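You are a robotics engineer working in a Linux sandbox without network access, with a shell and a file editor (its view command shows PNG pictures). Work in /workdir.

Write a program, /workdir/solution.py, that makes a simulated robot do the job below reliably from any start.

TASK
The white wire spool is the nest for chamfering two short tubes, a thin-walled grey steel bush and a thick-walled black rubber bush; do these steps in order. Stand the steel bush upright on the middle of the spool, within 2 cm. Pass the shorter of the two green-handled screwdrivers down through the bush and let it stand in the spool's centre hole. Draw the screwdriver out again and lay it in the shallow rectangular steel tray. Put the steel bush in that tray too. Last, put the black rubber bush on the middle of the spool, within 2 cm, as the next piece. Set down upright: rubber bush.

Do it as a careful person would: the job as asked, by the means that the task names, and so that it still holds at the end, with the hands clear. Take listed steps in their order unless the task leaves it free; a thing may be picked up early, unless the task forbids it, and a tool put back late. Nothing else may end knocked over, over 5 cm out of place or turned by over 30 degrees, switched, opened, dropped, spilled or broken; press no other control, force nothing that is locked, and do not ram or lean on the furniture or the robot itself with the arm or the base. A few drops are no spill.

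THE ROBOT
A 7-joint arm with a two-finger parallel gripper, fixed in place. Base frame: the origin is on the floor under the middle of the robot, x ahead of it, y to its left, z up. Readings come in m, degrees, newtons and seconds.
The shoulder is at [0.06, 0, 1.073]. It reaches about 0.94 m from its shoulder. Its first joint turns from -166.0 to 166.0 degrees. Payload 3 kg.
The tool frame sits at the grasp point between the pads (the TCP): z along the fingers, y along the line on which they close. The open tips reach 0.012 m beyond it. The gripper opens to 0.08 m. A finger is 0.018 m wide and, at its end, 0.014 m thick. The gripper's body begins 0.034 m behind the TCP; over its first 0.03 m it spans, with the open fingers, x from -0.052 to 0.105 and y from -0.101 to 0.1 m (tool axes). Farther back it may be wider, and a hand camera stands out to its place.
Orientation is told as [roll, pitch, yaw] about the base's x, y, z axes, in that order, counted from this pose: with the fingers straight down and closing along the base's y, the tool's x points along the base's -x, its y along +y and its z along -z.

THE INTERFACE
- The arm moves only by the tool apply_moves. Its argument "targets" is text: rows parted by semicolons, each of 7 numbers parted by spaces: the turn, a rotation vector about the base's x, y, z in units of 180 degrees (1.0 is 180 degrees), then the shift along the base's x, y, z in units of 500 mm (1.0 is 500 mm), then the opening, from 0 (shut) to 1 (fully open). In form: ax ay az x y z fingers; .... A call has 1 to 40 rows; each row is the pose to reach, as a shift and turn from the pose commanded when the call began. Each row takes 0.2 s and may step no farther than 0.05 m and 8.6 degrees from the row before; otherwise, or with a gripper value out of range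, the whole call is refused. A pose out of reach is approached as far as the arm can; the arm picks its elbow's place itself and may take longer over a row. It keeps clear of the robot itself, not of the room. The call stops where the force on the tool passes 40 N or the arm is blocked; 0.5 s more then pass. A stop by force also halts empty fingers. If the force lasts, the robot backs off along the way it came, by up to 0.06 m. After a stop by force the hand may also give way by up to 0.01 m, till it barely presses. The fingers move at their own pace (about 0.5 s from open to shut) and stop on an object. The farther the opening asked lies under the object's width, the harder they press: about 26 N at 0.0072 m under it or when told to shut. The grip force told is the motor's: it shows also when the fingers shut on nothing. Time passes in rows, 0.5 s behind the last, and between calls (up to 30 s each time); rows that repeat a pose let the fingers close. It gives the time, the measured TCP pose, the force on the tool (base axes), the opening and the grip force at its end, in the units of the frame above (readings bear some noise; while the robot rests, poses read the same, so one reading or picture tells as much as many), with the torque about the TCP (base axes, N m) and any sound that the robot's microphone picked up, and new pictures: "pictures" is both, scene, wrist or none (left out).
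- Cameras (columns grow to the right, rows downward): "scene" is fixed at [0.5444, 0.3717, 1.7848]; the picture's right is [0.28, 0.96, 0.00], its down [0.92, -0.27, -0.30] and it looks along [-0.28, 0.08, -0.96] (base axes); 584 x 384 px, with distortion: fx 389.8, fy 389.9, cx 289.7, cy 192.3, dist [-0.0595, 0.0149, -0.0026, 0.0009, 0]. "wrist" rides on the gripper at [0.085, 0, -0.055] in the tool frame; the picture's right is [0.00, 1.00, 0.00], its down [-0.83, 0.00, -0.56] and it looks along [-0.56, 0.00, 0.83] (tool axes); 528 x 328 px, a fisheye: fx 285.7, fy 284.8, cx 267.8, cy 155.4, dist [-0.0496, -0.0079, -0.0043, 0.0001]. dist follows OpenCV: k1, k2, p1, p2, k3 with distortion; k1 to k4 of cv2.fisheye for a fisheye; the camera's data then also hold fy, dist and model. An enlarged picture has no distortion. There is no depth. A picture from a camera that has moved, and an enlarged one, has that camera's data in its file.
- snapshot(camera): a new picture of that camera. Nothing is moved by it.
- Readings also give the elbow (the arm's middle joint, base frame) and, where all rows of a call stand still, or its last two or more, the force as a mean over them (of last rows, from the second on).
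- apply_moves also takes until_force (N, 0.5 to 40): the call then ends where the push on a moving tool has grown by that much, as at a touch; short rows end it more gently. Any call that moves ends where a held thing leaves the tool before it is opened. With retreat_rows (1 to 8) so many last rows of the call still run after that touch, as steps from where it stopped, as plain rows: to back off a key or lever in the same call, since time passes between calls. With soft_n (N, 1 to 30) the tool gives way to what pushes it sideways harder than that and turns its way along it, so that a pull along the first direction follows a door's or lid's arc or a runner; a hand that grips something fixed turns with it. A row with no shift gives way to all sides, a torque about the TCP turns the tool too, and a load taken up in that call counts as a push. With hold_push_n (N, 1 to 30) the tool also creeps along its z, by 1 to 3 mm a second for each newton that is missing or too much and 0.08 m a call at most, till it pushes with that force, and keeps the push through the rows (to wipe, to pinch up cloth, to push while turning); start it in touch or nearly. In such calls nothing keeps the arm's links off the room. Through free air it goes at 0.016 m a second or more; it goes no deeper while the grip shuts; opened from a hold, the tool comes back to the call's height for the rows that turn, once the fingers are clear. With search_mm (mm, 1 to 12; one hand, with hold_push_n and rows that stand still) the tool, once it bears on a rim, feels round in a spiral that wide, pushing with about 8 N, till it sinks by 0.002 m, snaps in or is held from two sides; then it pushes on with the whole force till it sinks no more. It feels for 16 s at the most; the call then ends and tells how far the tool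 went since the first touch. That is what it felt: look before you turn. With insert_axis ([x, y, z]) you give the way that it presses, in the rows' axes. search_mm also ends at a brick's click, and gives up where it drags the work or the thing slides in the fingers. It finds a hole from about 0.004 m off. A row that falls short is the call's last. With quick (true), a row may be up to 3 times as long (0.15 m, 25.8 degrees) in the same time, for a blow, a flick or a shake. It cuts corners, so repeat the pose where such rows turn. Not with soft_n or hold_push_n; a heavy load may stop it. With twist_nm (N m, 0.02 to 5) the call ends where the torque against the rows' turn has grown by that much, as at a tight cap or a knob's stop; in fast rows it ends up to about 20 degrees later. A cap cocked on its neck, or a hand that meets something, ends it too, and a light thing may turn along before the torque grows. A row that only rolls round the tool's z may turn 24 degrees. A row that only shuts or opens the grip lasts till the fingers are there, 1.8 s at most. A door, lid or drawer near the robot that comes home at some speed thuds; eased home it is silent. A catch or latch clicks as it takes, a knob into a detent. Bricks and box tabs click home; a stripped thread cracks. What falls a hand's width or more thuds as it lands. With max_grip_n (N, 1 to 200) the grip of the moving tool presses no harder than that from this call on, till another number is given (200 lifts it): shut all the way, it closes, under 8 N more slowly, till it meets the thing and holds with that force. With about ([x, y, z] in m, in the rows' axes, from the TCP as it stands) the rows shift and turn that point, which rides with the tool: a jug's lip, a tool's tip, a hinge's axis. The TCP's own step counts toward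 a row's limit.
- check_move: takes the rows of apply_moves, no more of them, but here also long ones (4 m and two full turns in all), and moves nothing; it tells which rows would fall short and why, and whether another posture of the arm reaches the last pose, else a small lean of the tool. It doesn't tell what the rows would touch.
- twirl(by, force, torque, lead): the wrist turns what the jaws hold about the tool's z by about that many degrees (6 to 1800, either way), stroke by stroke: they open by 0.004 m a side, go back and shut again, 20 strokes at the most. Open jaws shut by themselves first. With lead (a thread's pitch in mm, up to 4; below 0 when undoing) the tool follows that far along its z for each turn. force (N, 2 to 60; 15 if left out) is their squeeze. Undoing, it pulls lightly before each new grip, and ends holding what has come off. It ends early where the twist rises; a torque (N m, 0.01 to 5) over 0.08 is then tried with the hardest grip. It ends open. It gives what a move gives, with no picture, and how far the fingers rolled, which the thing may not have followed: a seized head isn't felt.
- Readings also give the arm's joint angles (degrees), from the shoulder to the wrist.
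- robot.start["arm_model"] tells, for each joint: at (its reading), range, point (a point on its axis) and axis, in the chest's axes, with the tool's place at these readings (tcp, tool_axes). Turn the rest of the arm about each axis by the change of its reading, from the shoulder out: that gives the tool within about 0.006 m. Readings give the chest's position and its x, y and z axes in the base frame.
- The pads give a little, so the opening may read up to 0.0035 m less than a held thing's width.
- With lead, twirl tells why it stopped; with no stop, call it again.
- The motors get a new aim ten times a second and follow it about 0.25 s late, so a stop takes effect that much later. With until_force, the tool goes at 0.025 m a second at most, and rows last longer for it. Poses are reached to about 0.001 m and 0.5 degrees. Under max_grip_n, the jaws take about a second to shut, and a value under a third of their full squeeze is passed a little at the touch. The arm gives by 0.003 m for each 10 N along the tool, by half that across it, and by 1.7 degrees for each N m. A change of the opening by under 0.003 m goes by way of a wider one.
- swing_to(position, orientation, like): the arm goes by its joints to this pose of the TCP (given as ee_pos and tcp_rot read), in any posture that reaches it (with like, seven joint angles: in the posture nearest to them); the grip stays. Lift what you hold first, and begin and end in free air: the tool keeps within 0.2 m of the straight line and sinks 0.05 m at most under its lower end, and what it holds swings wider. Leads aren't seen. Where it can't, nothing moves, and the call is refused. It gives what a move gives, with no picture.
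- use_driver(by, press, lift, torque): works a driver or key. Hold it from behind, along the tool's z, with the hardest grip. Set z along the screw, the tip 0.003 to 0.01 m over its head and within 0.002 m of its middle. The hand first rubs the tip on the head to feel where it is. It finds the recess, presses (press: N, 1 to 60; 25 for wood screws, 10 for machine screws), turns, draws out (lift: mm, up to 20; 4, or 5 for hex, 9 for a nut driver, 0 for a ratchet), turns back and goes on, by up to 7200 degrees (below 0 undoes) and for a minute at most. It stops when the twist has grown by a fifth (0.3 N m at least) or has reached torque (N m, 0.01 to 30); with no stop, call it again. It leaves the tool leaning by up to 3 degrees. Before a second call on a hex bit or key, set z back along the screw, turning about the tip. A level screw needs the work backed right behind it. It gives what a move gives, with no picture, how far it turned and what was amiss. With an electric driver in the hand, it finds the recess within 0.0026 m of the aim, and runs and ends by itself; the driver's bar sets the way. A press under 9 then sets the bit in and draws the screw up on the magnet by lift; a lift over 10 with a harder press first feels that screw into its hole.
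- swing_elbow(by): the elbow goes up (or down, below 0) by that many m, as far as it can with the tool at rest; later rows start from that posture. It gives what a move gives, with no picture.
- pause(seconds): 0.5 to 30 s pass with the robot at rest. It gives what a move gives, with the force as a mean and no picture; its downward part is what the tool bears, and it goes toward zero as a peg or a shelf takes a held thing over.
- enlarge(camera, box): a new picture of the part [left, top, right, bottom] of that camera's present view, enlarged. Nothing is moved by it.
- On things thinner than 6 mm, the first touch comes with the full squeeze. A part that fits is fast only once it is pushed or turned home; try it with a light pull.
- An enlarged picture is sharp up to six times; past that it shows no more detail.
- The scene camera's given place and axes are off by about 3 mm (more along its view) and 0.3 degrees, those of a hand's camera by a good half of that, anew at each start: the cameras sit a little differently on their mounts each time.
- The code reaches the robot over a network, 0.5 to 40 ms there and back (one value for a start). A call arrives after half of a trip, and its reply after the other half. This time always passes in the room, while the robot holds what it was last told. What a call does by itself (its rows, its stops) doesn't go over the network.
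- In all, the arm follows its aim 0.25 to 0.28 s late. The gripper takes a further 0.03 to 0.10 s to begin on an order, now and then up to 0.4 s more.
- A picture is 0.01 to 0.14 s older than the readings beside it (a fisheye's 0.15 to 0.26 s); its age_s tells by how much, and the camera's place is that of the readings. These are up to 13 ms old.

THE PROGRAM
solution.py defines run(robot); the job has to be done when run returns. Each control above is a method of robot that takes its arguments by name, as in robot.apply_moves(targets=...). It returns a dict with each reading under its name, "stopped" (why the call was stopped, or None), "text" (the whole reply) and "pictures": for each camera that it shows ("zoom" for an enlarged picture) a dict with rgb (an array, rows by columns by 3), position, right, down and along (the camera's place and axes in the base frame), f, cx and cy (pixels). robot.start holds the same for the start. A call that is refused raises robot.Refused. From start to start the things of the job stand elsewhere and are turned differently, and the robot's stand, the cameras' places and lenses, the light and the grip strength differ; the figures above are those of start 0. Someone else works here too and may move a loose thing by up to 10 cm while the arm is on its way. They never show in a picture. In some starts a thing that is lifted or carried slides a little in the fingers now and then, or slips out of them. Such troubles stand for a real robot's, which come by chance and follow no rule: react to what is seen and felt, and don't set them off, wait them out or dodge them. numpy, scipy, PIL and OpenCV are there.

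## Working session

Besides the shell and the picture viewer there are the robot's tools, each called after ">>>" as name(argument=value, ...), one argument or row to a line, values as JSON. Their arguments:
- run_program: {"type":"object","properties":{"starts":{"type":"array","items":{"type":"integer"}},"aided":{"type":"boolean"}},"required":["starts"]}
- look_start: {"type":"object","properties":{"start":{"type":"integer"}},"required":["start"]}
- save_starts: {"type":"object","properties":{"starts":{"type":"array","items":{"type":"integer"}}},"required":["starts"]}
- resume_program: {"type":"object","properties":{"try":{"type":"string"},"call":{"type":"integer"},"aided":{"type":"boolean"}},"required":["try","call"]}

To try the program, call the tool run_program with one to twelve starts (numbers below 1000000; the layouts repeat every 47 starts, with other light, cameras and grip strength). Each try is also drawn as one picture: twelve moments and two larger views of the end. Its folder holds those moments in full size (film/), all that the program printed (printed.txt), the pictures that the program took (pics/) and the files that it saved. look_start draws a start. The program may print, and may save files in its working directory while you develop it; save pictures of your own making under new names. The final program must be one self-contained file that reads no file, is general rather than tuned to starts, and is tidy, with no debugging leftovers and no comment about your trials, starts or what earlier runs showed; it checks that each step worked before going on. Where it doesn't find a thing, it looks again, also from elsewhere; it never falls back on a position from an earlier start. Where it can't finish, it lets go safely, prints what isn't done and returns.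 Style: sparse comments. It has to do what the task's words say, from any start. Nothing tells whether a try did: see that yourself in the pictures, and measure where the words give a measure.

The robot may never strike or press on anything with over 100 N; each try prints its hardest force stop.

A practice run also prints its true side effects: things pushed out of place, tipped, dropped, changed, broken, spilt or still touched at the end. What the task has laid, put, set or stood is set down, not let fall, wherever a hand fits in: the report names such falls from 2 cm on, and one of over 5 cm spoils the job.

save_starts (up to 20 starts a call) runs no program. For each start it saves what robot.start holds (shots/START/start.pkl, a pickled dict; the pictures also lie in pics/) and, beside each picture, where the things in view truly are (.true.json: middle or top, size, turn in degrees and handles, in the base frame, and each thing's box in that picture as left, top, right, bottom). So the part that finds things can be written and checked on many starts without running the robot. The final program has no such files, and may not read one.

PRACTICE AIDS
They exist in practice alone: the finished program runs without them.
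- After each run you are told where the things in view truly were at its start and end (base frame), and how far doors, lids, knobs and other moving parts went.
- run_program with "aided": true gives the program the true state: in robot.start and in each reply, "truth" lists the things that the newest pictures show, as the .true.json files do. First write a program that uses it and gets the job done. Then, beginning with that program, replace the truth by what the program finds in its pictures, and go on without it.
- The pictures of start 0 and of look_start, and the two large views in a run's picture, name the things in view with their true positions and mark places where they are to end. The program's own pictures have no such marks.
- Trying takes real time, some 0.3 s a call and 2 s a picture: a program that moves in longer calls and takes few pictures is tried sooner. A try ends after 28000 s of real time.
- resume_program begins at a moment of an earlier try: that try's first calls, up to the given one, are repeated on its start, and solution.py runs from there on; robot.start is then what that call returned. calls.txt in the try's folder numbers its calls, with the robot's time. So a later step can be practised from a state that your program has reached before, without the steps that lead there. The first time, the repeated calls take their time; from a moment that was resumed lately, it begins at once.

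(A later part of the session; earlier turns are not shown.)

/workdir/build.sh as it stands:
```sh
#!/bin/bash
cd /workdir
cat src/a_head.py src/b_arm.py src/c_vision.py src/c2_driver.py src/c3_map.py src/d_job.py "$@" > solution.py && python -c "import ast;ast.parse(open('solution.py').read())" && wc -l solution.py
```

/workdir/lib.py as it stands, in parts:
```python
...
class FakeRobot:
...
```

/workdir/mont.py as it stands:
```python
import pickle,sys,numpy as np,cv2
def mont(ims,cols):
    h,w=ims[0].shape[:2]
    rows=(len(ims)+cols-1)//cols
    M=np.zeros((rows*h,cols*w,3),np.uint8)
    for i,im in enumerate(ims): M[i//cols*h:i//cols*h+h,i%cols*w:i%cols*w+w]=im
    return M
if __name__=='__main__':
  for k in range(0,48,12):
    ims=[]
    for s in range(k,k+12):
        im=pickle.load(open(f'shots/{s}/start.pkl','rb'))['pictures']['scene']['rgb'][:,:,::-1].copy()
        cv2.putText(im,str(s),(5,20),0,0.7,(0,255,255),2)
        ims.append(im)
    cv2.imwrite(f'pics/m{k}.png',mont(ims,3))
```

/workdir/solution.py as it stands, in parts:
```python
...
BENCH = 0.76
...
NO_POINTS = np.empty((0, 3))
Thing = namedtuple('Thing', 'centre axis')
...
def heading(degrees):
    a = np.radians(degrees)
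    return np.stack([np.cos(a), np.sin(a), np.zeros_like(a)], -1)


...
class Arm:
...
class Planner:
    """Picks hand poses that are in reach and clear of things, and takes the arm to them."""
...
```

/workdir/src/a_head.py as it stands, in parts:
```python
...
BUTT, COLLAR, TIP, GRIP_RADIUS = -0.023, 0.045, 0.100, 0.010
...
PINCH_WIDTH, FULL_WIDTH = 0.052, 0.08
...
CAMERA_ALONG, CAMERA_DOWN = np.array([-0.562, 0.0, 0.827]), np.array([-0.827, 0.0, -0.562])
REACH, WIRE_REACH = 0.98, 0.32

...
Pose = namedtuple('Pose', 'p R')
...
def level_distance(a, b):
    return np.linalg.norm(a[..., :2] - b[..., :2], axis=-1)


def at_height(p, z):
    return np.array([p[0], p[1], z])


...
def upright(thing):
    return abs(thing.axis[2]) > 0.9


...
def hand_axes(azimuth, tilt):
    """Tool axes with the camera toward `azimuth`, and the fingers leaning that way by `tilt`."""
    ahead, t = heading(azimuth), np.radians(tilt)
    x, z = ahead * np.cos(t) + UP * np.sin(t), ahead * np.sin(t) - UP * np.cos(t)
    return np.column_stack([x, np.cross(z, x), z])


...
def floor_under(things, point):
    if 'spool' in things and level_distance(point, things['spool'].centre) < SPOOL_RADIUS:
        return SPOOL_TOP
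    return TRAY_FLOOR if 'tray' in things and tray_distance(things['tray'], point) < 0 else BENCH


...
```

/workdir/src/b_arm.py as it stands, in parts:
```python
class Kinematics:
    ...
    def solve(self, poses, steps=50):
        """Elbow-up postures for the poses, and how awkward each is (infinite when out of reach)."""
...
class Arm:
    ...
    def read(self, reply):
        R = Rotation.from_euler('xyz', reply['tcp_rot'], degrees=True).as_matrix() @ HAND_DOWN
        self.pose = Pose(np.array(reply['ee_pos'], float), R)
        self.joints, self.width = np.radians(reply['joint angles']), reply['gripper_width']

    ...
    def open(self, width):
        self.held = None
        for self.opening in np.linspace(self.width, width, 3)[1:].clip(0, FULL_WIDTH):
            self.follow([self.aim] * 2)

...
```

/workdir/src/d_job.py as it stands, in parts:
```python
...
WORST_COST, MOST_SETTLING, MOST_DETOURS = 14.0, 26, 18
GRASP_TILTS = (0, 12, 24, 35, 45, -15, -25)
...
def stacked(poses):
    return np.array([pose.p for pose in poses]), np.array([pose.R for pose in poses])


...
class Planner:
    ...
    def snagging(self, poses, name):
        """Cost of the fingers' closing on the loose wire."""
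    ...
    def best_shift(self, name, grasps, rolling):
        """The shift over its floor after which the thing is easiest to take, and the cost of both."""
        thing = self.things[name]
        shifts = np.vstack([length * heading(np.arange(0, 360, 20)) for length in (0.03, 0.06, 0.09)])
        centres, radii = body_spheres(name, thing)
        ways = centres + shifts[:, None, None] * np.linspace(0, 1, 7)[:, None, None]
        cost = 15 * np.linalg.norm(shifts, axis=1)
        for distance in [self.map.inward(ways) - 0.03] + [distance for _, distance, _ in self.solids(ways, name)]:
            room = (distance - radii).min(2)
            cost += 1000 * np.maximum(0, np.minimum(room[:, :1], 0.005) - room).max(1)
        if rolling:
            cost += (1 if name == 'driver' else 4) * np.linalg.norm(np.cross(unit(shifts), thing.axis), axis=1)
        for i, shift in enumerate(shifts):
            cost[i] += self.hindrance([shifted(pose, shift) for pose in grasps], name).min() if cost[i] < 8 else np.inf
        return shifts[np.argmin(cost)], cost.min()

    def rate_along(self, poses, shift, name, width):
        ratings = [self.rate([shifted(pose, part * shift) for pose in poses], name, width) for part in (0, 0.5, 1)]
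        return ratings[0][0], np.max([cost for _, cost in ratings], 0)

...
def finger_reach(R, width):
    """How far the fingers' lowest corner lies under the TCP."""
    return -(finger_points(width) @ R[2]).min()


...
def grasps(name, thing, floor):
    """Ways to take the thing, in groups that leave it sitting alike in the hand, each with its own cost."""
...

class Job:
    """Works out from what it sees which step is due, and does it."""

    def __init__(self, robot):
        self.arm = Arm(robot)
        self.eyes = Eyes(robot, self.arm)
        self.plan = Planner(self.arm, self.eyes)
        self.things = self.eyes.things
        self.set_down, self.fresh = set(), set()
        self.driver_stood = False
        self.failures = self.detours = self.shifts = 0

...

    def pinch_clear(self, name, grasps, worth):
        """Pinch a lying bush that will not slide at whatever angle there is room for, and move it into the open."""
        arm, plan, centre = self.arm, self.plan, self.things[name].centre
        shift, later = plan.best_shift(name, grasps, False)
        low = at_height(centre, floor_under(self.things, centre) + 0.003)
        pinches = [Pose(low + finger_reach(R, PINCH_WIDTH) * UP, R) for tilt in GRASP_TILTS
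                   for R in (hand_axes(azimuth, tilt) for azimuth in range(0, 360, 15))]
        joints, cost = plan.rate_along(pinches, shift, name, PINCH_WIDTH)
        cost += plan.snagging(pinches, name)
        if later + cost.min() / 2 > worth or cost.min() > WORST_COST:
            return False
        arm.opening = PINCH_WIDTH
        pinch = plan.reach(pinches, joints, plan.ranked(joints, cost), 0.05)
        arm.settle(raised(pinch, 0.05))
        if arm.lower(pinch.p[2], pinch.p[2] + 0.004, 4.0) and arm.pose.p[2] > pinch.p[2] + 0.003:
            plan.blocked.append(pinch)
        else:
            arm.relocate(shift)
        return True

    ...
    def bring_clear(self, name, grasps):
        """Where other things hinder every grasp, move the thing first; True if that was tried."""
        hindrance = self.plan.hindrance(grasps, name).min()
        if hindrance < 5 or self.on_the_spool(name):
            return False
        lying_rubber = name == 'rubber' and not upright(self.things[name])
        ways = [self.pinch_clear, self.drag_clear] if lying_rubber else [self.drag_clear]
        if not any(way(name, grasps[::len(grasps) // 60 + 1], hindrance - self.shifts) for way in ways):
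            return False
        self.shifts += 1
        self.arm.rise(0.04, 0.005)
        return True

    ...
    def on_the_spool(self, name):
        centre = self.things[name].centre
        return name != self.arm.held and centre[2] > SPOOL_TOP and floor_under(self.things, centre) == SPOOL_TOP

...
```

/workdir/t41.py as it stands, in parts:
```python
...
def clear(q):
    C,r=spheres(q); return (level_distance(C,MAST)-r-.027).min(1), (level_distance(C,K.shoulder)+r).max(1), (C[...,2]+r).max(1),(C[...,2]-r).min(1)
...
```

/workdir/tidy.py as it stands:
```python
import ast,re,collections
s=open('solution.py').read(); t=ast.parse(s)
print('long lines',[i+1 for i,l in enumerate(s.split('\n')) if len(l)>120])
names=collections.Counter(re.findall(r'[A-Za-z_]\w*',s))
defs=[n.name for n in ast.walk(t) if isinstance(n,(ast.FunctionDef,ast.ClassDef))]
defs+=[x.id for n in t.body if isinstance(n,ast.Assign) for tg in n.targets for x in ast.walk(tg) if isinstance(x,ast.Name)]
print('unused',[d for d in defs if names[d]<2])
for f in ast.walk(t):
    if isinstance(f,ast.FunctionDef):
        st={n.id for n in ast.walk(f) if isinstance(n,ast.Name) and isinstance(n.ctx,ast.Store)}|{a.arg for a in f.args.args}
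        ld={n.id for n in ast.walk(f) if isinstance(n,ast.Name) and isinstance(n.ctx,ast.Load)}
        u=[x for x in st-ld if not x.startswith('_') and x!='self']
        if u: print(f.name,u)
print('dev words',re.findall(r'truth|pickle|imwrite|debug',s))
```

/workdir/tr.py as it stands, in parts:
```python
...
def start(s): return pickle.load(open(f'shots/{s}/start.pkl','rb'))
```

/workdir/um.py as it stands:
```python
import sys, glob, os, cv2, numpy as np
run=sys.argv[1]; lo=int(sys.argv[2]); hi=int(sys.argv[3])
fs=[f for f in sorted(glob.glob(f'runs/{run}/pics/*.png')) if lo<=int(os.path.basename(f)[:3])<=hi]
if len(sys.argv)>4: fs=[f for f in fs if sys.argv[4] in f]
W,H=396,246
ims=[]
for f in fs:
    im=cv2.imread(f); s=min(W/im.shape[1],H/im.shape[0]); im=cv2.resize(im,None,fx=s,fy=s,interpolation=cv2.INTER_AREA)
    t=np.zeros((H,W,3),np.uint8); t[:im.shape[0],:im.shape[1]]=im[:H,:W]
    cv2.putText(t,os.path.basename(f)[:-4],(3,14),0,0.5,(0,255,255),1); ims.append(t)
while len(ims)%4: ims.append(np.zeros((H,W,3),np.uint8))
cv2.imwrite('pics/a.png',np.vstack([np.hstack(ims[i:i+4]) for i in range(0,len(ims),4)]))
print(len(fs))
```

```bash
cd /workdir && python - <<'E'
p='src/d_job.py'; s=open(p).read()
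old=s[s.index("    def pinch_clear(self"):s.index("        if later + cost.min() / 2 > worth or cost.min() > WORST_COST:\n            return False\n        arm.opening = PINCH_WIDTH")]
new='''    def pinch_clear(self, name, grasps, worth):
        """Pinch the thing wherever there is room and reach for it, and move it into the open."""
        arm, plan, thing = self.arm, self.plan, self.things[name]
        shift, later = plan.best_shift(name, grasps, False)
        pinches, bias = loose_pinches(name, thing, floor_under(self.things, thing.centre))
        joints, cost = plan.rate_along(pinches, shift, name, PINCH_WIDTH)
        cost += bias + plan.snagging(pinches, name)
'''
s=s.replace(old,new)
s=s.replace('''

class Job:
''','''

def loose_pinches(name, thing, floor):
    """Poses with the fingers round some part of the thing, and a cost for how far their closing would swing it."""
    spots, axes = [thing.centre], [hand_axes(azimuth, tilt) for tilt in GRASP_TILTS for azimuth in range(0, 360, 15)]
    if name == 'driver':
        spots = np.linspace(thing.centre + (BUTT + 0.006) * thing.axis, thing.centre + (TIP - 0.008) * thing.axis, 7)
        axes = [R for R in axes if abs(R[:, 1] @ thing.axis) < 0.72]
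    poses = [Pose(at_height(spot, floor + 0.003 + finger_reach(R, PINCH_WIDTH)), R) for R in axes for spot in spots]
    return poses, 5 * np.abs(stacked(poses)[1][:, :, 1] @ thing.axis) * (name == 'driver')


class Job:
''')
old=s[s.index('        """Where other things hinder every grasp'):s.index("        if not any(way(name, grasps[::len")]
new='''        """Where every grasp is out of reach or hindered, move the thing first; True if that was tried."""
        too_far = np.isinf(self.arm.kinematics.solve(grasps)[1]).all()
        hindrance = self.plan.hindrance(grasps, name).min() + WORST_COST * too_far
        if hindrance < 5 or self.on_the_spool(name):
            return False
        will_not_slide = name == 'rubber' and not upright(self.things[name])
        ways = [self.pinch_clear, self.drag_clear] if too_far or will_not_slide else [self.drag_clear]
'''
s=s.replace(old,new)
s=s.replace('''        cost = 15 * np.linalg.norm(shifts, axis=1)
''','''        far = np.maximum(EASY_REACH, level_distance(thing.centre + shifts, self.arm.kinematics.shoulder))
        cost = 15 * np.linalg.norm(shifts, axis=1) + 40 * (far - far.min())
''')
open(p,'w').write(s)
p='src/a_head.py'; s=open(p).read()
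s=s.replace("REACH, WIRE_REACH = 0.98, 0.32","REACH, EASY_REACH, WIRE_REACH = 0.98, 0.80, 0.32")
open(p,'w').write(s)
E
diff -r old/src_044 src; grep -n "REACH" src/*.py; ./build.sh src/t_log.py
```

```text
diff -r old/src_044/a_head.py src/a_head.py
32c32
< REACH, WIRE_REACH = 0.98, 0.32
---
> REACH, EASY_REACH, WIRE_REACH = 0.98, 0.80, 0.32
diff -r old/src_044/d_job.py src/d_job.py
92c92,93
<         cost = 15 * np.linalg.norm(shifts, axis=1)
---
>         far = np.maximum(EASY_REACH, level_distance(thing.centre + shifts, self.arm.kinematics.shoulder))
>         cost = 15 * np.linalg.norm(shifts, axis=1) + 40 * (far - far.min())
285a287,296
> def loose_pinches(name, thing, floor):
>     """Poses with the fingers round some part of the thing, and a cost for how far their closing would swing it."""
>     spots, axes = [thing.centre], [hand_axes(azimuth, tilt) for tilt in GRASP_TILTS for azimuth in range(0, 360, 15)]
>     if name == 'driver':
>         spots = np.linspace(thing.centre + (BUTT + 0.006) * thing.axis, thing.centre + (TIP - 0.008) * thing.axis, 7)
>         axes = [R for R in axes if abs(R[:, 1] @ thing.axis) < 0.72]
>     poses = [Pose(at_height(spot, floor + 0.003 + finger_reach(R, PINCH_WIDTH)), R) for R in axes for spot in spots]
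>     return poses, 5 * np.abs(stacked(poses)[1][:, :, 1] @ thing.axis) * (name == 'driver')
> 
> 
464,465c475,476
<         """Pinch a lying bush that will not slide at whatever angle there is room for, and move it into the open."""
<         arm, plan, centre = self.arm, self.plan, self.things[name].centre
---
>         """Pinch the thing wherever there is room and reach for it, and move it into the open."""
>         arm, plan, thing = self.arm, self.plan, self.things[name]
467,469c478
<         low = at_height(centre, floor_under(self.things, centre) + 0.003)
<         pinches = [Pose(low + finger_reach(R, PINCH_WIDTH) * UP, R) for tilt in GRASP_TILTS
<                    for R in (hand_axes(azimuth, tilt) for azimuth in range(0, 360, 15))]
---
>         pinches, bias = loose_pinches(name, thing, floor_under(self.things, thing.centre))
471c480
<         cost += plan.snagging(pinches, name)
---
>         cost += bias + plan.snagging(pinches, name)
504,505c513,515
<         """Where other things hinder every grasp, move the thing first; True if that was tried."""
<         hindrance = self.plan.hindrance(grasps, name).min()
---
>         """Where every grasp is out of reach or hindered, move the thing first; True if that was tried."""
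>         too_far = np.isinf(self.arm.kinematics.solve(grasps)[1]).all()
>         hindrance = self.plan.hindrance(grasps, name).min() + WORST_COST * too_far
508,509c518,519
<         lying_rubber = name == 'rubber' and not upright(self.things[name])
<         ways = [self.pinch_clear, self.drag_clear] if lying_rubber else [self.drag_clear]
---
>         will_not_slide = name == 'rubber' and not upright(self.things[name])
>         ways = [self.pinch_clear, self.drag_clear] if too_far or will_not_slide else [self.drag_clear]
src/a_head.py:32:REACH, EASY_REACH, WIRE_REACH = 0.98, 0.80, 0.32
src/c3_map.py:122:        return (self.map.inward(points) > -0.008) & (level_distance(points, self.arm.kinematics.shoulder) < REACH)
src/c3_map.py:268:        if from_spool > WIRE_REACH or name == 'driver' and upright(thing):
src/d_job.py:92:        far = np.maximum(EASY_REACH, level_distance(thing.centre + shifts, self.arm.kinematics.shoulder))
src/d_job.py:439:        bias += 8 * np.maximum(0, WIRE_REACH - 0.08 - level_distance(spots, self.things['spool'].centre))
2046 solution.py
```

>>> run_program(
  starts=[415],
  aided=true,
)

```text
start 415: the program ran to its end; ended at 361 s after 269 calls; force stops 0; side effects: none; picture: runs/048_start415/film.png
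truly, at the start (base frame, m): steel bush middle [0.223, 0.504, 0.77], turned 153.0 degrees; winding wire spool middle [0.322, 0.445, 0.787], turned 36.0 degrees; short screwdriver middle [-0.017, 0.817, 0.77], turned -133.0 degrees; parts tray top [0.581, 0.631, 0.764], turned -37.0 degrees; hard rubber bush middle [0.455, 0.299, 0.773], turned -43.0 degrees; winding wire middle [0.289, 0.352, 0.74]
truly, at the end (base frame, m): steel bush middle [0.586, 0.578, 0.774], turned 47.0 degrees; winding wire spool middle [0.322, 0.445, 0.787], turned 36.0 degrees; short screwdriver middle [0.581, 0.631, 0.774], turned -11.0 degrees; parts tray top [0.581, 0.631, 0.764], turned -37.0 degrees; hard rubber bush middle [0.321, 0.447, 0.828], turned -20.0 degrees; parts tray middle [0.581, 0.631, 0.772], turned -37.0 degrees; plastic tub middle [0.75, 0.523, 0.803], turned 135.0 degrees; slot insulating paper middle [0.716, 0.769, 0.76], its own corners [[0.758, 0.791, 0.76], [0.685, 0.806, 0.76], [0.673, 0.748, 0.76], [0.746, 0.732, 0.76]], 100% lying open; leather wallet middle [0.806, 0.718, 0.774], turned 121.0 degrees; finned motor housing middle [0.691, 0.924, 0.827], turned 135.0 degrees; burnt fan stator middle [0.976, 0.665, 0.837], turned 155.0 degrees
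truly, parts that move: tare key slides from 0 (shut) to 2 (open) mm: -0 at the start, -0 to -0 on the way, -0 at the end; combination pliers handle turns from 0 (shut) to 32 (open) degrees: 0 at the start, 0 to 0 on the way, 0 at the end
the short screwdriver slipped out of the fingers; trying again
the rubber bush slipped out of the fingers; trying again
```

```bash
cd /workdir && grep -n -v "bush #\|topshows\|find_spool" runs/048_start415/log.txt | sed -n 20,75p | cut -c1-200; python um.py 048_start415 54 110 wrist
```

```text
30:  27.5   find steel #7 True [0.221 0.504 0.77 ] [0. 0. 1.] [-2.3 -0.3  0. ] tilt 0 [0.76, 0.78]
31:  32.4   lower False -0.0 mm above end
32:  33.9   grip 0.0318 [-0.855 -0.     6.665] [ 0.204  0.    -0.979]
33:  35.7 put on_spool spool (79s)
34:  38.3   inhand steel #8 w 0.0318 [-0.855 -0.     6.665] ang -78.2 toolerr (array([-1.885, -0.63 , -0.386]), 'tilt', 0, [0.864, 0.884])
36:  38.3   find spool #8 True [0.32  0.445 0.815]  [-2.2  0.3] tilt 0 [0.76, 0.815]
37:  38.3   still spool True
38:  46.4    STOP stopped in row 10: the force on the tool changed b [0.3191, 0.4458, 0.8317] [-0.2, 0.2, 1.0] 0.0318
39:  46.4   lower True 12.0 mm above end
40:  46.4 let_go (109s)
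41:  51.5 look steel (120s)
43:  52.9   find spool #9 True [0.32  0.444 0.815]  [-2.2 -0.7] tilt 0 [0.76, 0.815]
46:  52.9   find steel #10 True [0.319 0.445 0.825] [0. 0. 1.] [-1.7  0.4  0. ] tilt 0 [0.815, 0.835]
47:  52.9 pick driver in_hole (127s)
48:  52.9   grasp cost 1.25
49:  52.9 look driver (131s)
50:  63.5     lying 1.00 [0.007 0.844 0.77 ]
51:  63.5   find driver #11 True [0.007 0.844 0.77 ] [-0.68 -0.73  0.  ] [-2.4 -1.3  0. ] tilt 0 [0.76, 0.78]
52:  63.5   grasp cost 1.23
53:  69.4     lying 0.33 [0.047 0.84  0.77 ]
54:  69.4   find driver #12 False  
55:  69.4   grasp cost 1.23
56:  69.4 look driver (168s)
57:  75.2     lying 0.96 [0.089 0.8   0.77 ]
58:  75.2   find driver #13 True [0.089 0.8   0.77 ] [-0.79 -0.62  0.  ] [-3.3 -1.2  0. ] tilt 0 [0.76, 0.78]
59:  77.2     lying 0.97 [0.091 0.798 0.77 ]
60:  77.2   find driver #14 True [0.091 0.798 0.77 ] [-0.79 -0.62  0.  ] [-1.2 -2.7  0. ] tilt 0 [0.76, 0.78]
61:  77.2   grasp cost 0.61
62:  83.3     lying 1.00 [0.09  0.799 0.77 ]
63:  83.3   find driver #15 True [0.09  0.799 0.77 ] [-0.79 -0.62  0.  ] [-1.8 -2.   0. ] tilt 0 [0.76, 0.78]
64:  89.8   lower False 1.1 mm above end
65:  91.3   grip 0.0188 [-3.748  0.     7.143] [-0.938  0.    -0.347]
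66:  93.1 put on_bench None (216s)
67:  95.2    STOP stopped in row 8: the held thing left the tool; th [0.1127, 0.7742, 0.8483] [-0.1, 0.3, 0.1] 0.0
68:  95.2 recover the short screwdriver slipped out of the fingers (221s)
69:  99.1 look driver (227s)
70: 100.7     lying 0.99 [0.107 0.797 0.77 ]
71: 100.7   find driver #16 True [0.107 0.797 0.77 ] [-0.82 -0.58  0.  ] [-3.3 -1.2  0. ] tilt 45 [0.756, 0.784]
72: 100.7 look steel (232s)
74: 105.1   find spool #17 True [0.32  0.446 0.815]  [-2.2  1.2] tilt 0 [0.76, 0.815]
77: 105.1   find steel #18 True [0.318 0.447 0.825] [0. 0. 1.] [-2.5  2.   0. ] tilt 0 [0.815, 0.835]
78: 105.1 pick driver in_hole (242s)
79: 105.1   grasp cost 0.59
80: 105.1 look driver (245s)
81: 112.8     lying 0.99 [0.109 0.797 0.77 ]
82: 112.8   find driver #19 True [0.109 0.797 0.77 ] [-0.82 -0.58  0.  ] [-1.7 -1.3  0. ] tilt 45 [0.756, 0.784]
83: 112.8   grasp cost 0.59
84: 117.3     lying 1.00 [0.109 0.796 0.77 ]
85: 117.3   find driver #20 True [0.109 0.796 0.77 ] [-0.82 -0.57  0.  ] [-1.5 -1.6  0. ] tilt 45 [0.756, 0.784]
86: 122.8   lower False 0.1 mm above end
87: 124.3   grip 0.0192 [-2.163 -0.     6.661] [-0.938 -0.    -0.345]
88: 126.1 put on_bench None (286s)
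89: 130.0   inhand driver #21 w 0.0192 [-2.163 -0.     6.661] ang -159.8 toolerr (array([-2.185,  0.646, -1.34 ]), 'tilt', 45, [0.806, 0.834])
90: 135.7    STOP stopped in row 11: the force on the tool changed b [0.1741, 0.7191, 0.777] [0.7, 0.2, 0.3] 0.0192
91: 135.7   lower True 12.0 mm above end
92: 135.7 let_go (311s)
9
```

View /workdir/pics/a.png

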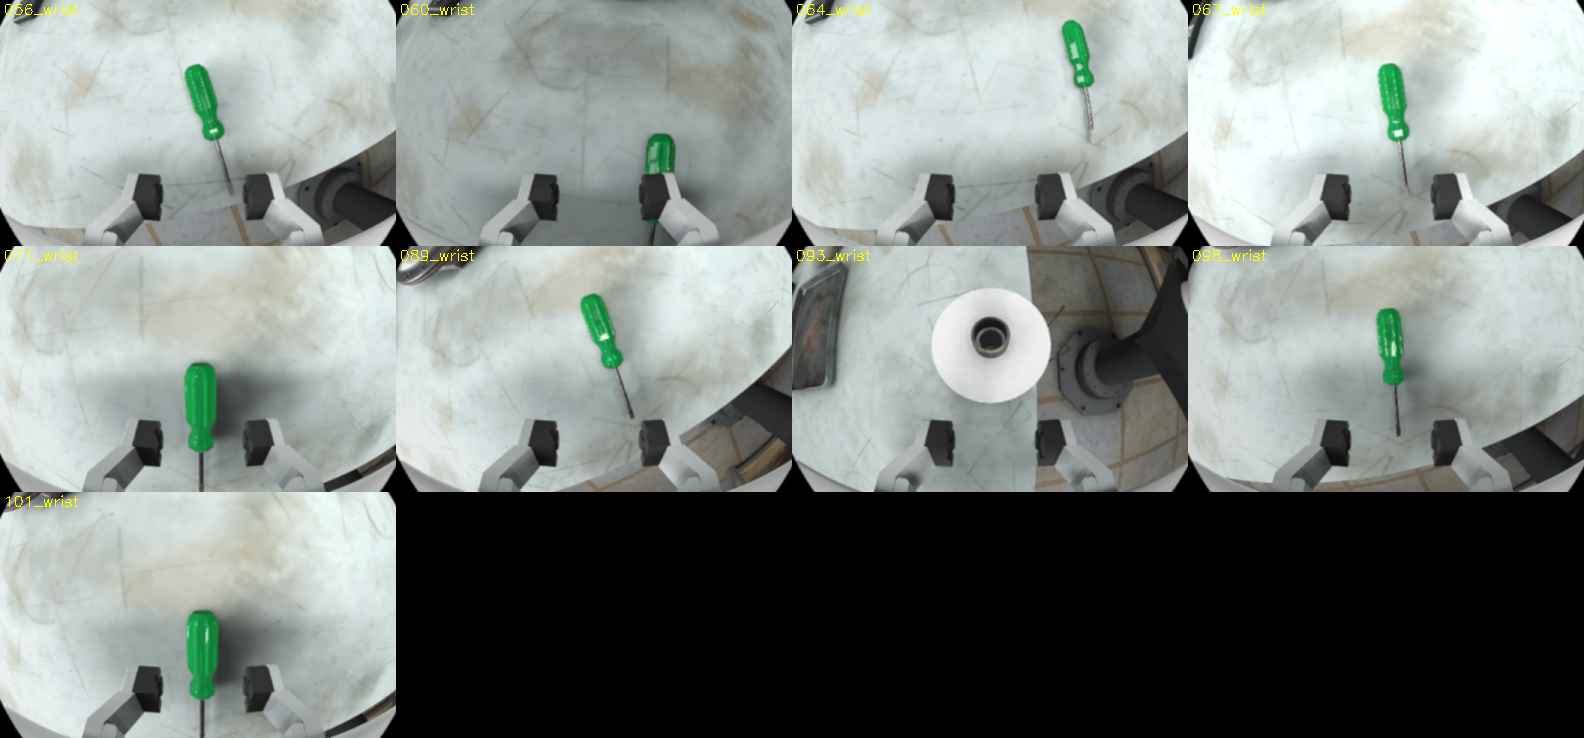

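>>> resume_program(
  try="046_start415",
  call=53,
  aided=true,
)

```text
start 415: the program ran to its end; ended at 416 s after 227 calls; force stops 0; side effects: none; picture: runs/049_start415/film.png
truly, at the start (base frame, m): steel bush middle [0.223, 0.504, 0.77], turned 153.0 degrees; winding wire spool middle [0.322, 0.445, 0.787], turned 36.0 degrees; short screwdriver middle [-0.017, 0.817, 0.77], turned -133.0 degrees; parts tray top [0.581, 0.631, 0.764], turned -37.0 degrees; hard rubber bush middle [0.455, 0.299, 0.773], turned -43.0 degrees; winding wire middle [0.289, 0.352, 0.74]
truly, at the end (base frame, m): steel bush middle [0.586, 0.579, 0.774], turned 32.0 degrees; winding wire spool middle [0.322, 0.445, 0.787], turned 36.0 degrees; short screwdriver middle [0.585, 0.63, 0.774], turned -12.0 degrees; parts tray top [0.581, 0.631, 0.764], turned -37.0 degrees; parts tray middle [0.581, 0.631, 0.772], turned -37.0 degrees; plastic tub middle [0.75, 0.523, 0.803], turned 135.0 degrees; slot insulating paper middle [0.716, 0.769, 0.76], its own corners [[0.758, 0.791, 0.76], [0.685, 0.806, 0.76], [0.673, 0.748, 0.76], [0.746, 0.732, 0.76]], 100% lying open; leather wallet middle [0.806, 0.718, 0.774], turned 121.0 degrees; finned motor housing middle [0.691, 0.924, 0.827], turned 135.0 degrees; burnt fan stator middle [0.976, 0.665, 0.837], turned 155.0 degrees
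truly, parts that move: tare key slides from 0 (shut) to 2 (open) mm: -0 at the start, -0 to -0 on the way, -0 at the end; combination pliers handle turns from 0 (shut) to 32 (open) degrees: 0 at the start, 0 to 0 on the way, 0 at the end
the short screwdriver slipped out of the fingers; trying again
```

```bash
cd /workdir && grep -n -v "bush #\|topshows\|find_spool" runs/049_start415/log.txt | awk '/pick driver/{f=1} f' | head -60 | cut -c1-200; python chk.py 049; ls runs/049_start415/pics | grep png | tr '\n' ' '
```

```text
52: 130.2 pick driver in_hole (90s)
53: 130.2   grasp cost inf
54: 130.2 look driver (92s)
55: 146.5     lying 1.01 [-0.021  0.939  0.77 ]
56: 146.5   find driver #12 True [-0.021  0.939  0.77 ] [-0.62 -0.79  0.  ] [-0.9 -2.1  0. ] tilt 0 [0.76, 0.78]
57: 146.5   grasp cost inf
58: 146.5   best_drag (array([ 0.045, -0.078,  0.   ]), np.float64(1.7070558425308997)) False hindrance 0.0
59: 162.1   lower False 1.3 mm above end
60: 170.5   lower False 1.3 mm above end
61: 172.8   RELOCATE [ 0.045 -0.078  0.   ] [-0.033  0.788  0.778]
62: 175.3   grasp cost inf
63: 175.3 look driver (160s)
64: 182.1     lying 1.00 [-0.008  0.881  0.77 ]
65: 182.1   find driver #13 True [-0.008  0.881  0.77 ] [-0.32 -0.95  0.  ] [-1.2 -0.8  0. ] tilt 0 [0.76, 0.78]
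66: 195.4     lying 1.01 [-0.006  0.88   0.77 ]
67: 195.4   find driver #14 True [-0.006  0.88   0.77 ] [-0.32 -0.95  0.  ] [ 0.9 -1.5  0. ] tilt 0 [0.76, 0.78]
68: 195.4   grasp cost 2.25
69: 211.0     lying 0.93 [-0.007  0.879  0.77 ]
70: 211.0   find driver #15 True [-0.007  0.879  0.77 ] [-0.32 -0.95  0.  ] [-0.6 -2.3  0. ] tilt 0 [0.76, 0.78]
71: 216.6   lower False 0.6 mm above end
72: 218.1   grip 0.0192 [-5.461  0.     5.564] [-0.713 -0.    -0.701]
73: 219.9 put on_bench None (225s)
74: 224.6 recover the short screwdriver slipped out of the fingers (234s)
75: 225.3    STOP stopped in row 1: the held thing left the tool; th [0.156, 0.693, 0.8273] [-1.1, 0.2, -1.1] 0.0001
76: 227.5 look driver (238s)
77: 229.3     lying 1.01 [0.153 0.71  0.77 ]
78: 229.3   find driver #16 True [0.153 0.71  0.77 ] [-0.9   0.43  0.  ] [-1.8  1.2  0. ] tilt 0 [0.76, 0.78]
79: 229.3 look steel (242s)
81: 233.1   find spool #17 True [0.321 0.447 0.815]  [-0.7  1.8] tilt 0 [0.76, 0.815]
84: 233.1   find steel #18 True [0.32  0.447 0.825] [0. 0. 1.] [-0.8  2.8  0. ] tilt 0 [0.815, 0.835]
85: 233.1 pick driver in_hole (250s)
86: 233.1   grasp cost 0.95
87: 233.1 look driver (251s)
88: 240.8     lying 1.01 [0.156 0.708 0.77 ]
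89: 240.8   find driver #19 True [0.156 0.708 0.77 ] [-0.91  0.42  0.  ] [ 1.  -0.8  0. ] tilt 0 [0.76, 0.78]
90: 240.8   grasp cost 0.95
91: 243.3     lying 1.00 [0.155 0.708 0.77 ]
92: 243.3   find driver #20 True [0.155 0.708 0.77 ] [-0.9   0.43  0.  ] [ 0.2 -1.   0. ] tilt 0 [0.76, 0.78]
93: 249.8   lower False 0.4 mm above end
94: 251.3   grip 0.0191 [-4.831 -0.     5.735] [0.768 0.    0.64 ]
95: 253.1 stand_driver (280s)
96: 266.2     collar 44.5
97: 266.2   inhand driver #21 w 0.0191 [-4.831 -0.     5.735] ang 39.8 toolerr (array([ 0.508, -0.138, -0.61 ]), 'tilt', 90, [0.859, 0.982])
98: 280.6    STOP stopped in row 19: the force on the tool changed b [0.3271, 0.4491, 0.8601] [0.3, -0.1, 0.7] 0.0191
99: 280.6   lower True 12.1 mm above end
100: 280.6     collar 23.8
101: 280.6 let_go (332s)
102: 285.7     lying 0.39 [0.031 0.328 0.77 ]
103: 285.7     standing 0.87 [0.32  0.447 0.86 ] [ 0.018  0.006 -1.   ]
104: 285.7   find driver #23 True [0.32  0.447 0.86 ] [ 0.02  0.01 -1.  ] [1.1 0.8 0.5] tilt 90 [0.76, 0.882]
105: 285.7 look tray (344s)
106: 292.2     find_tray ['0.73', '0.65', '0.32']
107: 292.2   find tray #24 True [0.581 0.631 0.785] [-0.8  0.6  0. ] [-0.4 -0.4] tilt 0 [0.76, 0.785]
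108: 292.2 pick driver in_tray (352s)
109: 292.2   grasp cost 0.97
110: 292.2 look driver (353s)
112: 297.8   find spool #25 True [0.321 0.445 0.815]  [-1.1 -0.3] tilt 0 [0.76, 0.815]
113: 297.8     lying 0.26 [0.291 0.429 0.774]
114: 297.8     standing 0.88 [0.319 0.446 0.86 ] [ 0.005 -0.012 -1.   ]
115: 297.8   find driver #25 True [0.319 0.446 0.86 ] [ 0.01 -0.01 -1.  ] [-1.  -0.3  0.5] tilt 90 [0.76, 0.882]
049_start415 steel off 1.4 tilt 0, tip z 0.760 | rubber off 1.4 tilt 0 steel tilt 0 | picks 6 drags 0 search 1 miss 0 CHECK 0
066_wrist.png 067_scene.png 068_zoom.png 069_zoom.png 074_scene.png 077_wrist.png 082_wrist.png 086_wrist.png 089_wrist.png 090_zoom.png 094_wrist.png 104_wrist.png 116_wrist.png 117_zoom.png 124_wrist.png 146_wrist.png 152_wrist.png 158_wrist.png 174_wrist.png 177_wrist.png 178_zoom.png 183_wrist.png 186_wrist.png 199_wrist.png 208_wrist.png 215_wrist.png 218_wrist.png 222_wrist.png 225_wrist.png 231_wrist.png 235_wrist.png 245_wrist.png 249_wrist.png 250_zoom.png 253_wrist.png 264_wrist.png 275_wrist.png 276_zoom.png 280_wrist.png 281_zoom.png 284_wrist.png 292_wrist.png 306_wrist.png 307_zoom.png 310_wrist.png 313_wrist.png 316_wrist.png 317_zoom.png 
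```

```bash
cd /workdir && python um.py 049_start415 146 186 wrist
```

```text
7
```

View /workdir/pics/a.png

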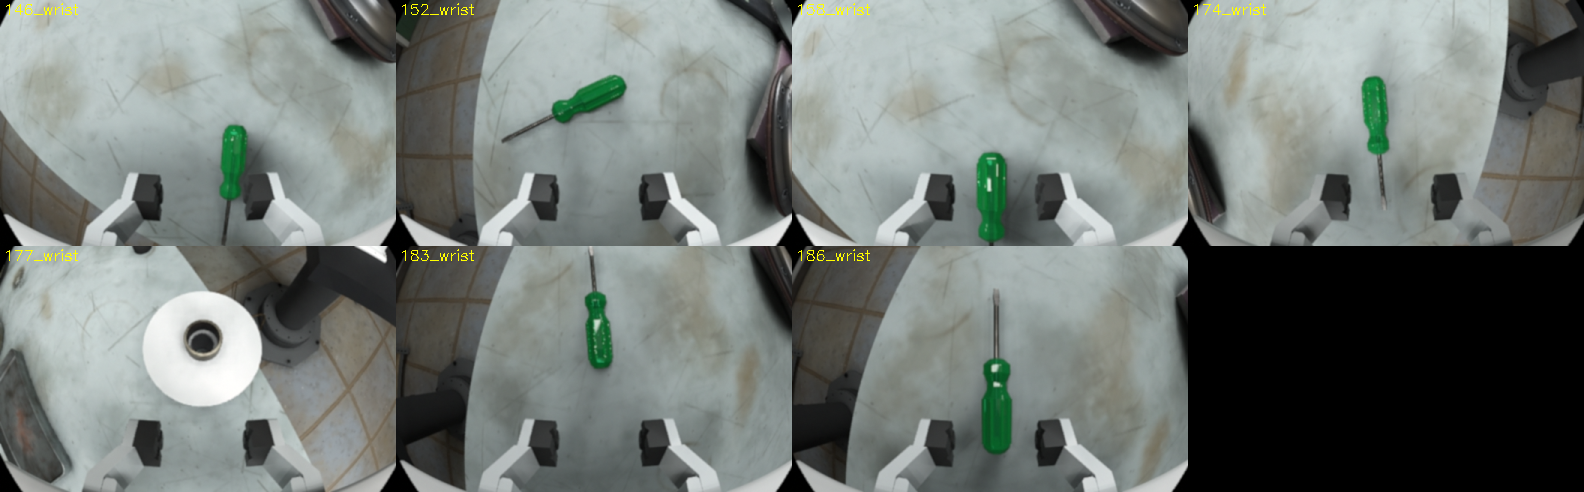

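```bash
cd /workdir && cat > far.py <<'E'
from lib import *
class M:
    to_tall=None
    def inward(s,p): return np.ones(p.shape[:-1])
    def read(s,m,p): return np.ones(p.shape[:-1])
arm=Arm(FakeRobot(start(415))); S=arm.kinematics.shoulder
class E: things={}; map=M(); strands=NO_POINTS
plan=Planner(arm,E)
for name,d,rel in [('driver',.85,96),('driver',.837,94),('driver',.86,80),('driver',.888,-49),('driver',.90,157),('driver',.932,134),('driver',.96,180),('driver',.90,0),('steel',.87,90),('rubber',.88,90),('rubber',.86,60)]:
    th=Thing(at_height(S+d*heading(70),.772),heading(70+rel)); E.things.clear(); E.things[name]=th
    g=[p for grp,b in grasps(name,th,BENCH) for p in grp]; far=np.isinf(arm.kinematics.solve(g)[1]).all()
    t=time.time(); shift,later=plan.best_shift(name,g[::len(g)//60+1],False); ps,b=loose_pinches(name,th,BENCH)
    j,c=plan.rate_along(ps,shift,name,PINCH_WIDTH); c=c+b; i=np.argmin(c)
    print(name,d,rel,'too far',far,'shift',shift,'later %.1f cost %.1f'%(later,c[i]),'along %.3f skew %.0f'%((ps[i].p-th.centre)@th.axis,np.degrees(np.arcsin(abs(ps[i].R[:,1]@th.axis)))),'%.1fs'%(time.time()-t))
E
python far.py; ./build.sh && python tidy.py && cp solution.py old/final_050.py && rm -rf old/src_050 && cp -r src old/src_050; cat stood.py
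```

```text
driver 0.85 96 too far True shift [-0.046 -0.039  0.   ] later 0.9 cost 3.7 along 0.001 skew 29 1.8s
driver 0.837 94 too far True shift [-0.015 -0.026  0.   ] later 0.7 cost 2.9 along -0.017 skew 31 1.8s
driver 0.86 80 too far True shift [-0.03  -0.052  0.   ] later 0.9 cost 4.0 along -0.017 skew 30 1.8s
driver 0.888 -49 too far True shift [-0.045 -0.078  0.   ] later 1.3 cost 2.8 along -0.017 skew 24 1.6s
driver 0.9 157 too far True shift [-0.045 -0.078  0.   ] later 1.3 cost 0.2 along 0.092 skew 2 1.6s
driver 0.932 134 too far True shift [-0.016 -0.089  0.   ] later 1.3 cost 2.4 along 0.092 skew 21 1.6s
driver 0.96 180 too far True shift [-0.045 -0.078  0.   ] later 1.3 cost 1.0 along 0.092 skew 5 1.6s
driver 0.9 0 too far True shift [-0.045 -0.078  0.   ] later 1.3 cost 1.7 along -0.017 skew 10 1.6s
steel 0.87 90 too far True shift [-0.03  -0.052  0.   ] later 1.3 cost 0.3 along 0.000 skew 80 0.5s
rubber 0.88 90 too far True shift [-0.045 -0.078  0.   ] later 1.3 cost 0.7 along 0.000 skew 80 0.5s
rubber 0.86 60 too far False shift [-0.03  -0.052  0.   ] later 0.9 cost 0.1 along 0.000 skew 70 0.5s
1965 solution.py
long lines []
unused []
dev words []
import sys, glob, os, cv2, numpy as np
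W,H=396,246; ims=[]
for d in sorted(glob.glob(f'runs/{sys.argv[1]}_*'),key=lambda d:int(d.split('start')[1])):
    calls=[l.split() for l in open(d+'/calls.txt') if l[0].isdigit()]
    fs=[f for f in sorted(glob.glob(d+'/pics/*.png'),key=lambda f:int(os.path.basename(f).split('_')[0])) if not os.path.basename(f).startswith('000')]
    shots=[i for i,c in enumerate(calls) if c[-1] in('snapshot','enlarge')]
    assert len(shots)==len(fs),(d,len(shots),len(fs))
    ps=[i for i,c in enumerate(calls) if c[-1]=='pause']
    f=fs[shots.index(ps[-1]+1)]
    im=cv2.resize(cv2.imread(f),(W,H),interpolation=cv2.INTER_AREA)
    cv2.putText(im,d[9:]+f' pauses {len(ps)} t={calls[ps[-1]][1]}',(3,14),0,0.5,(0,255,255),1); ims.append(im)
while len(ims)%4: ims.append(np.zeros((H,W,3),np.uint8))
cv2.imwrite('pics/a.png',np.vstack([np.hstack(ims[i:i+4]) for i in range(0,len(ims),4)]))
```

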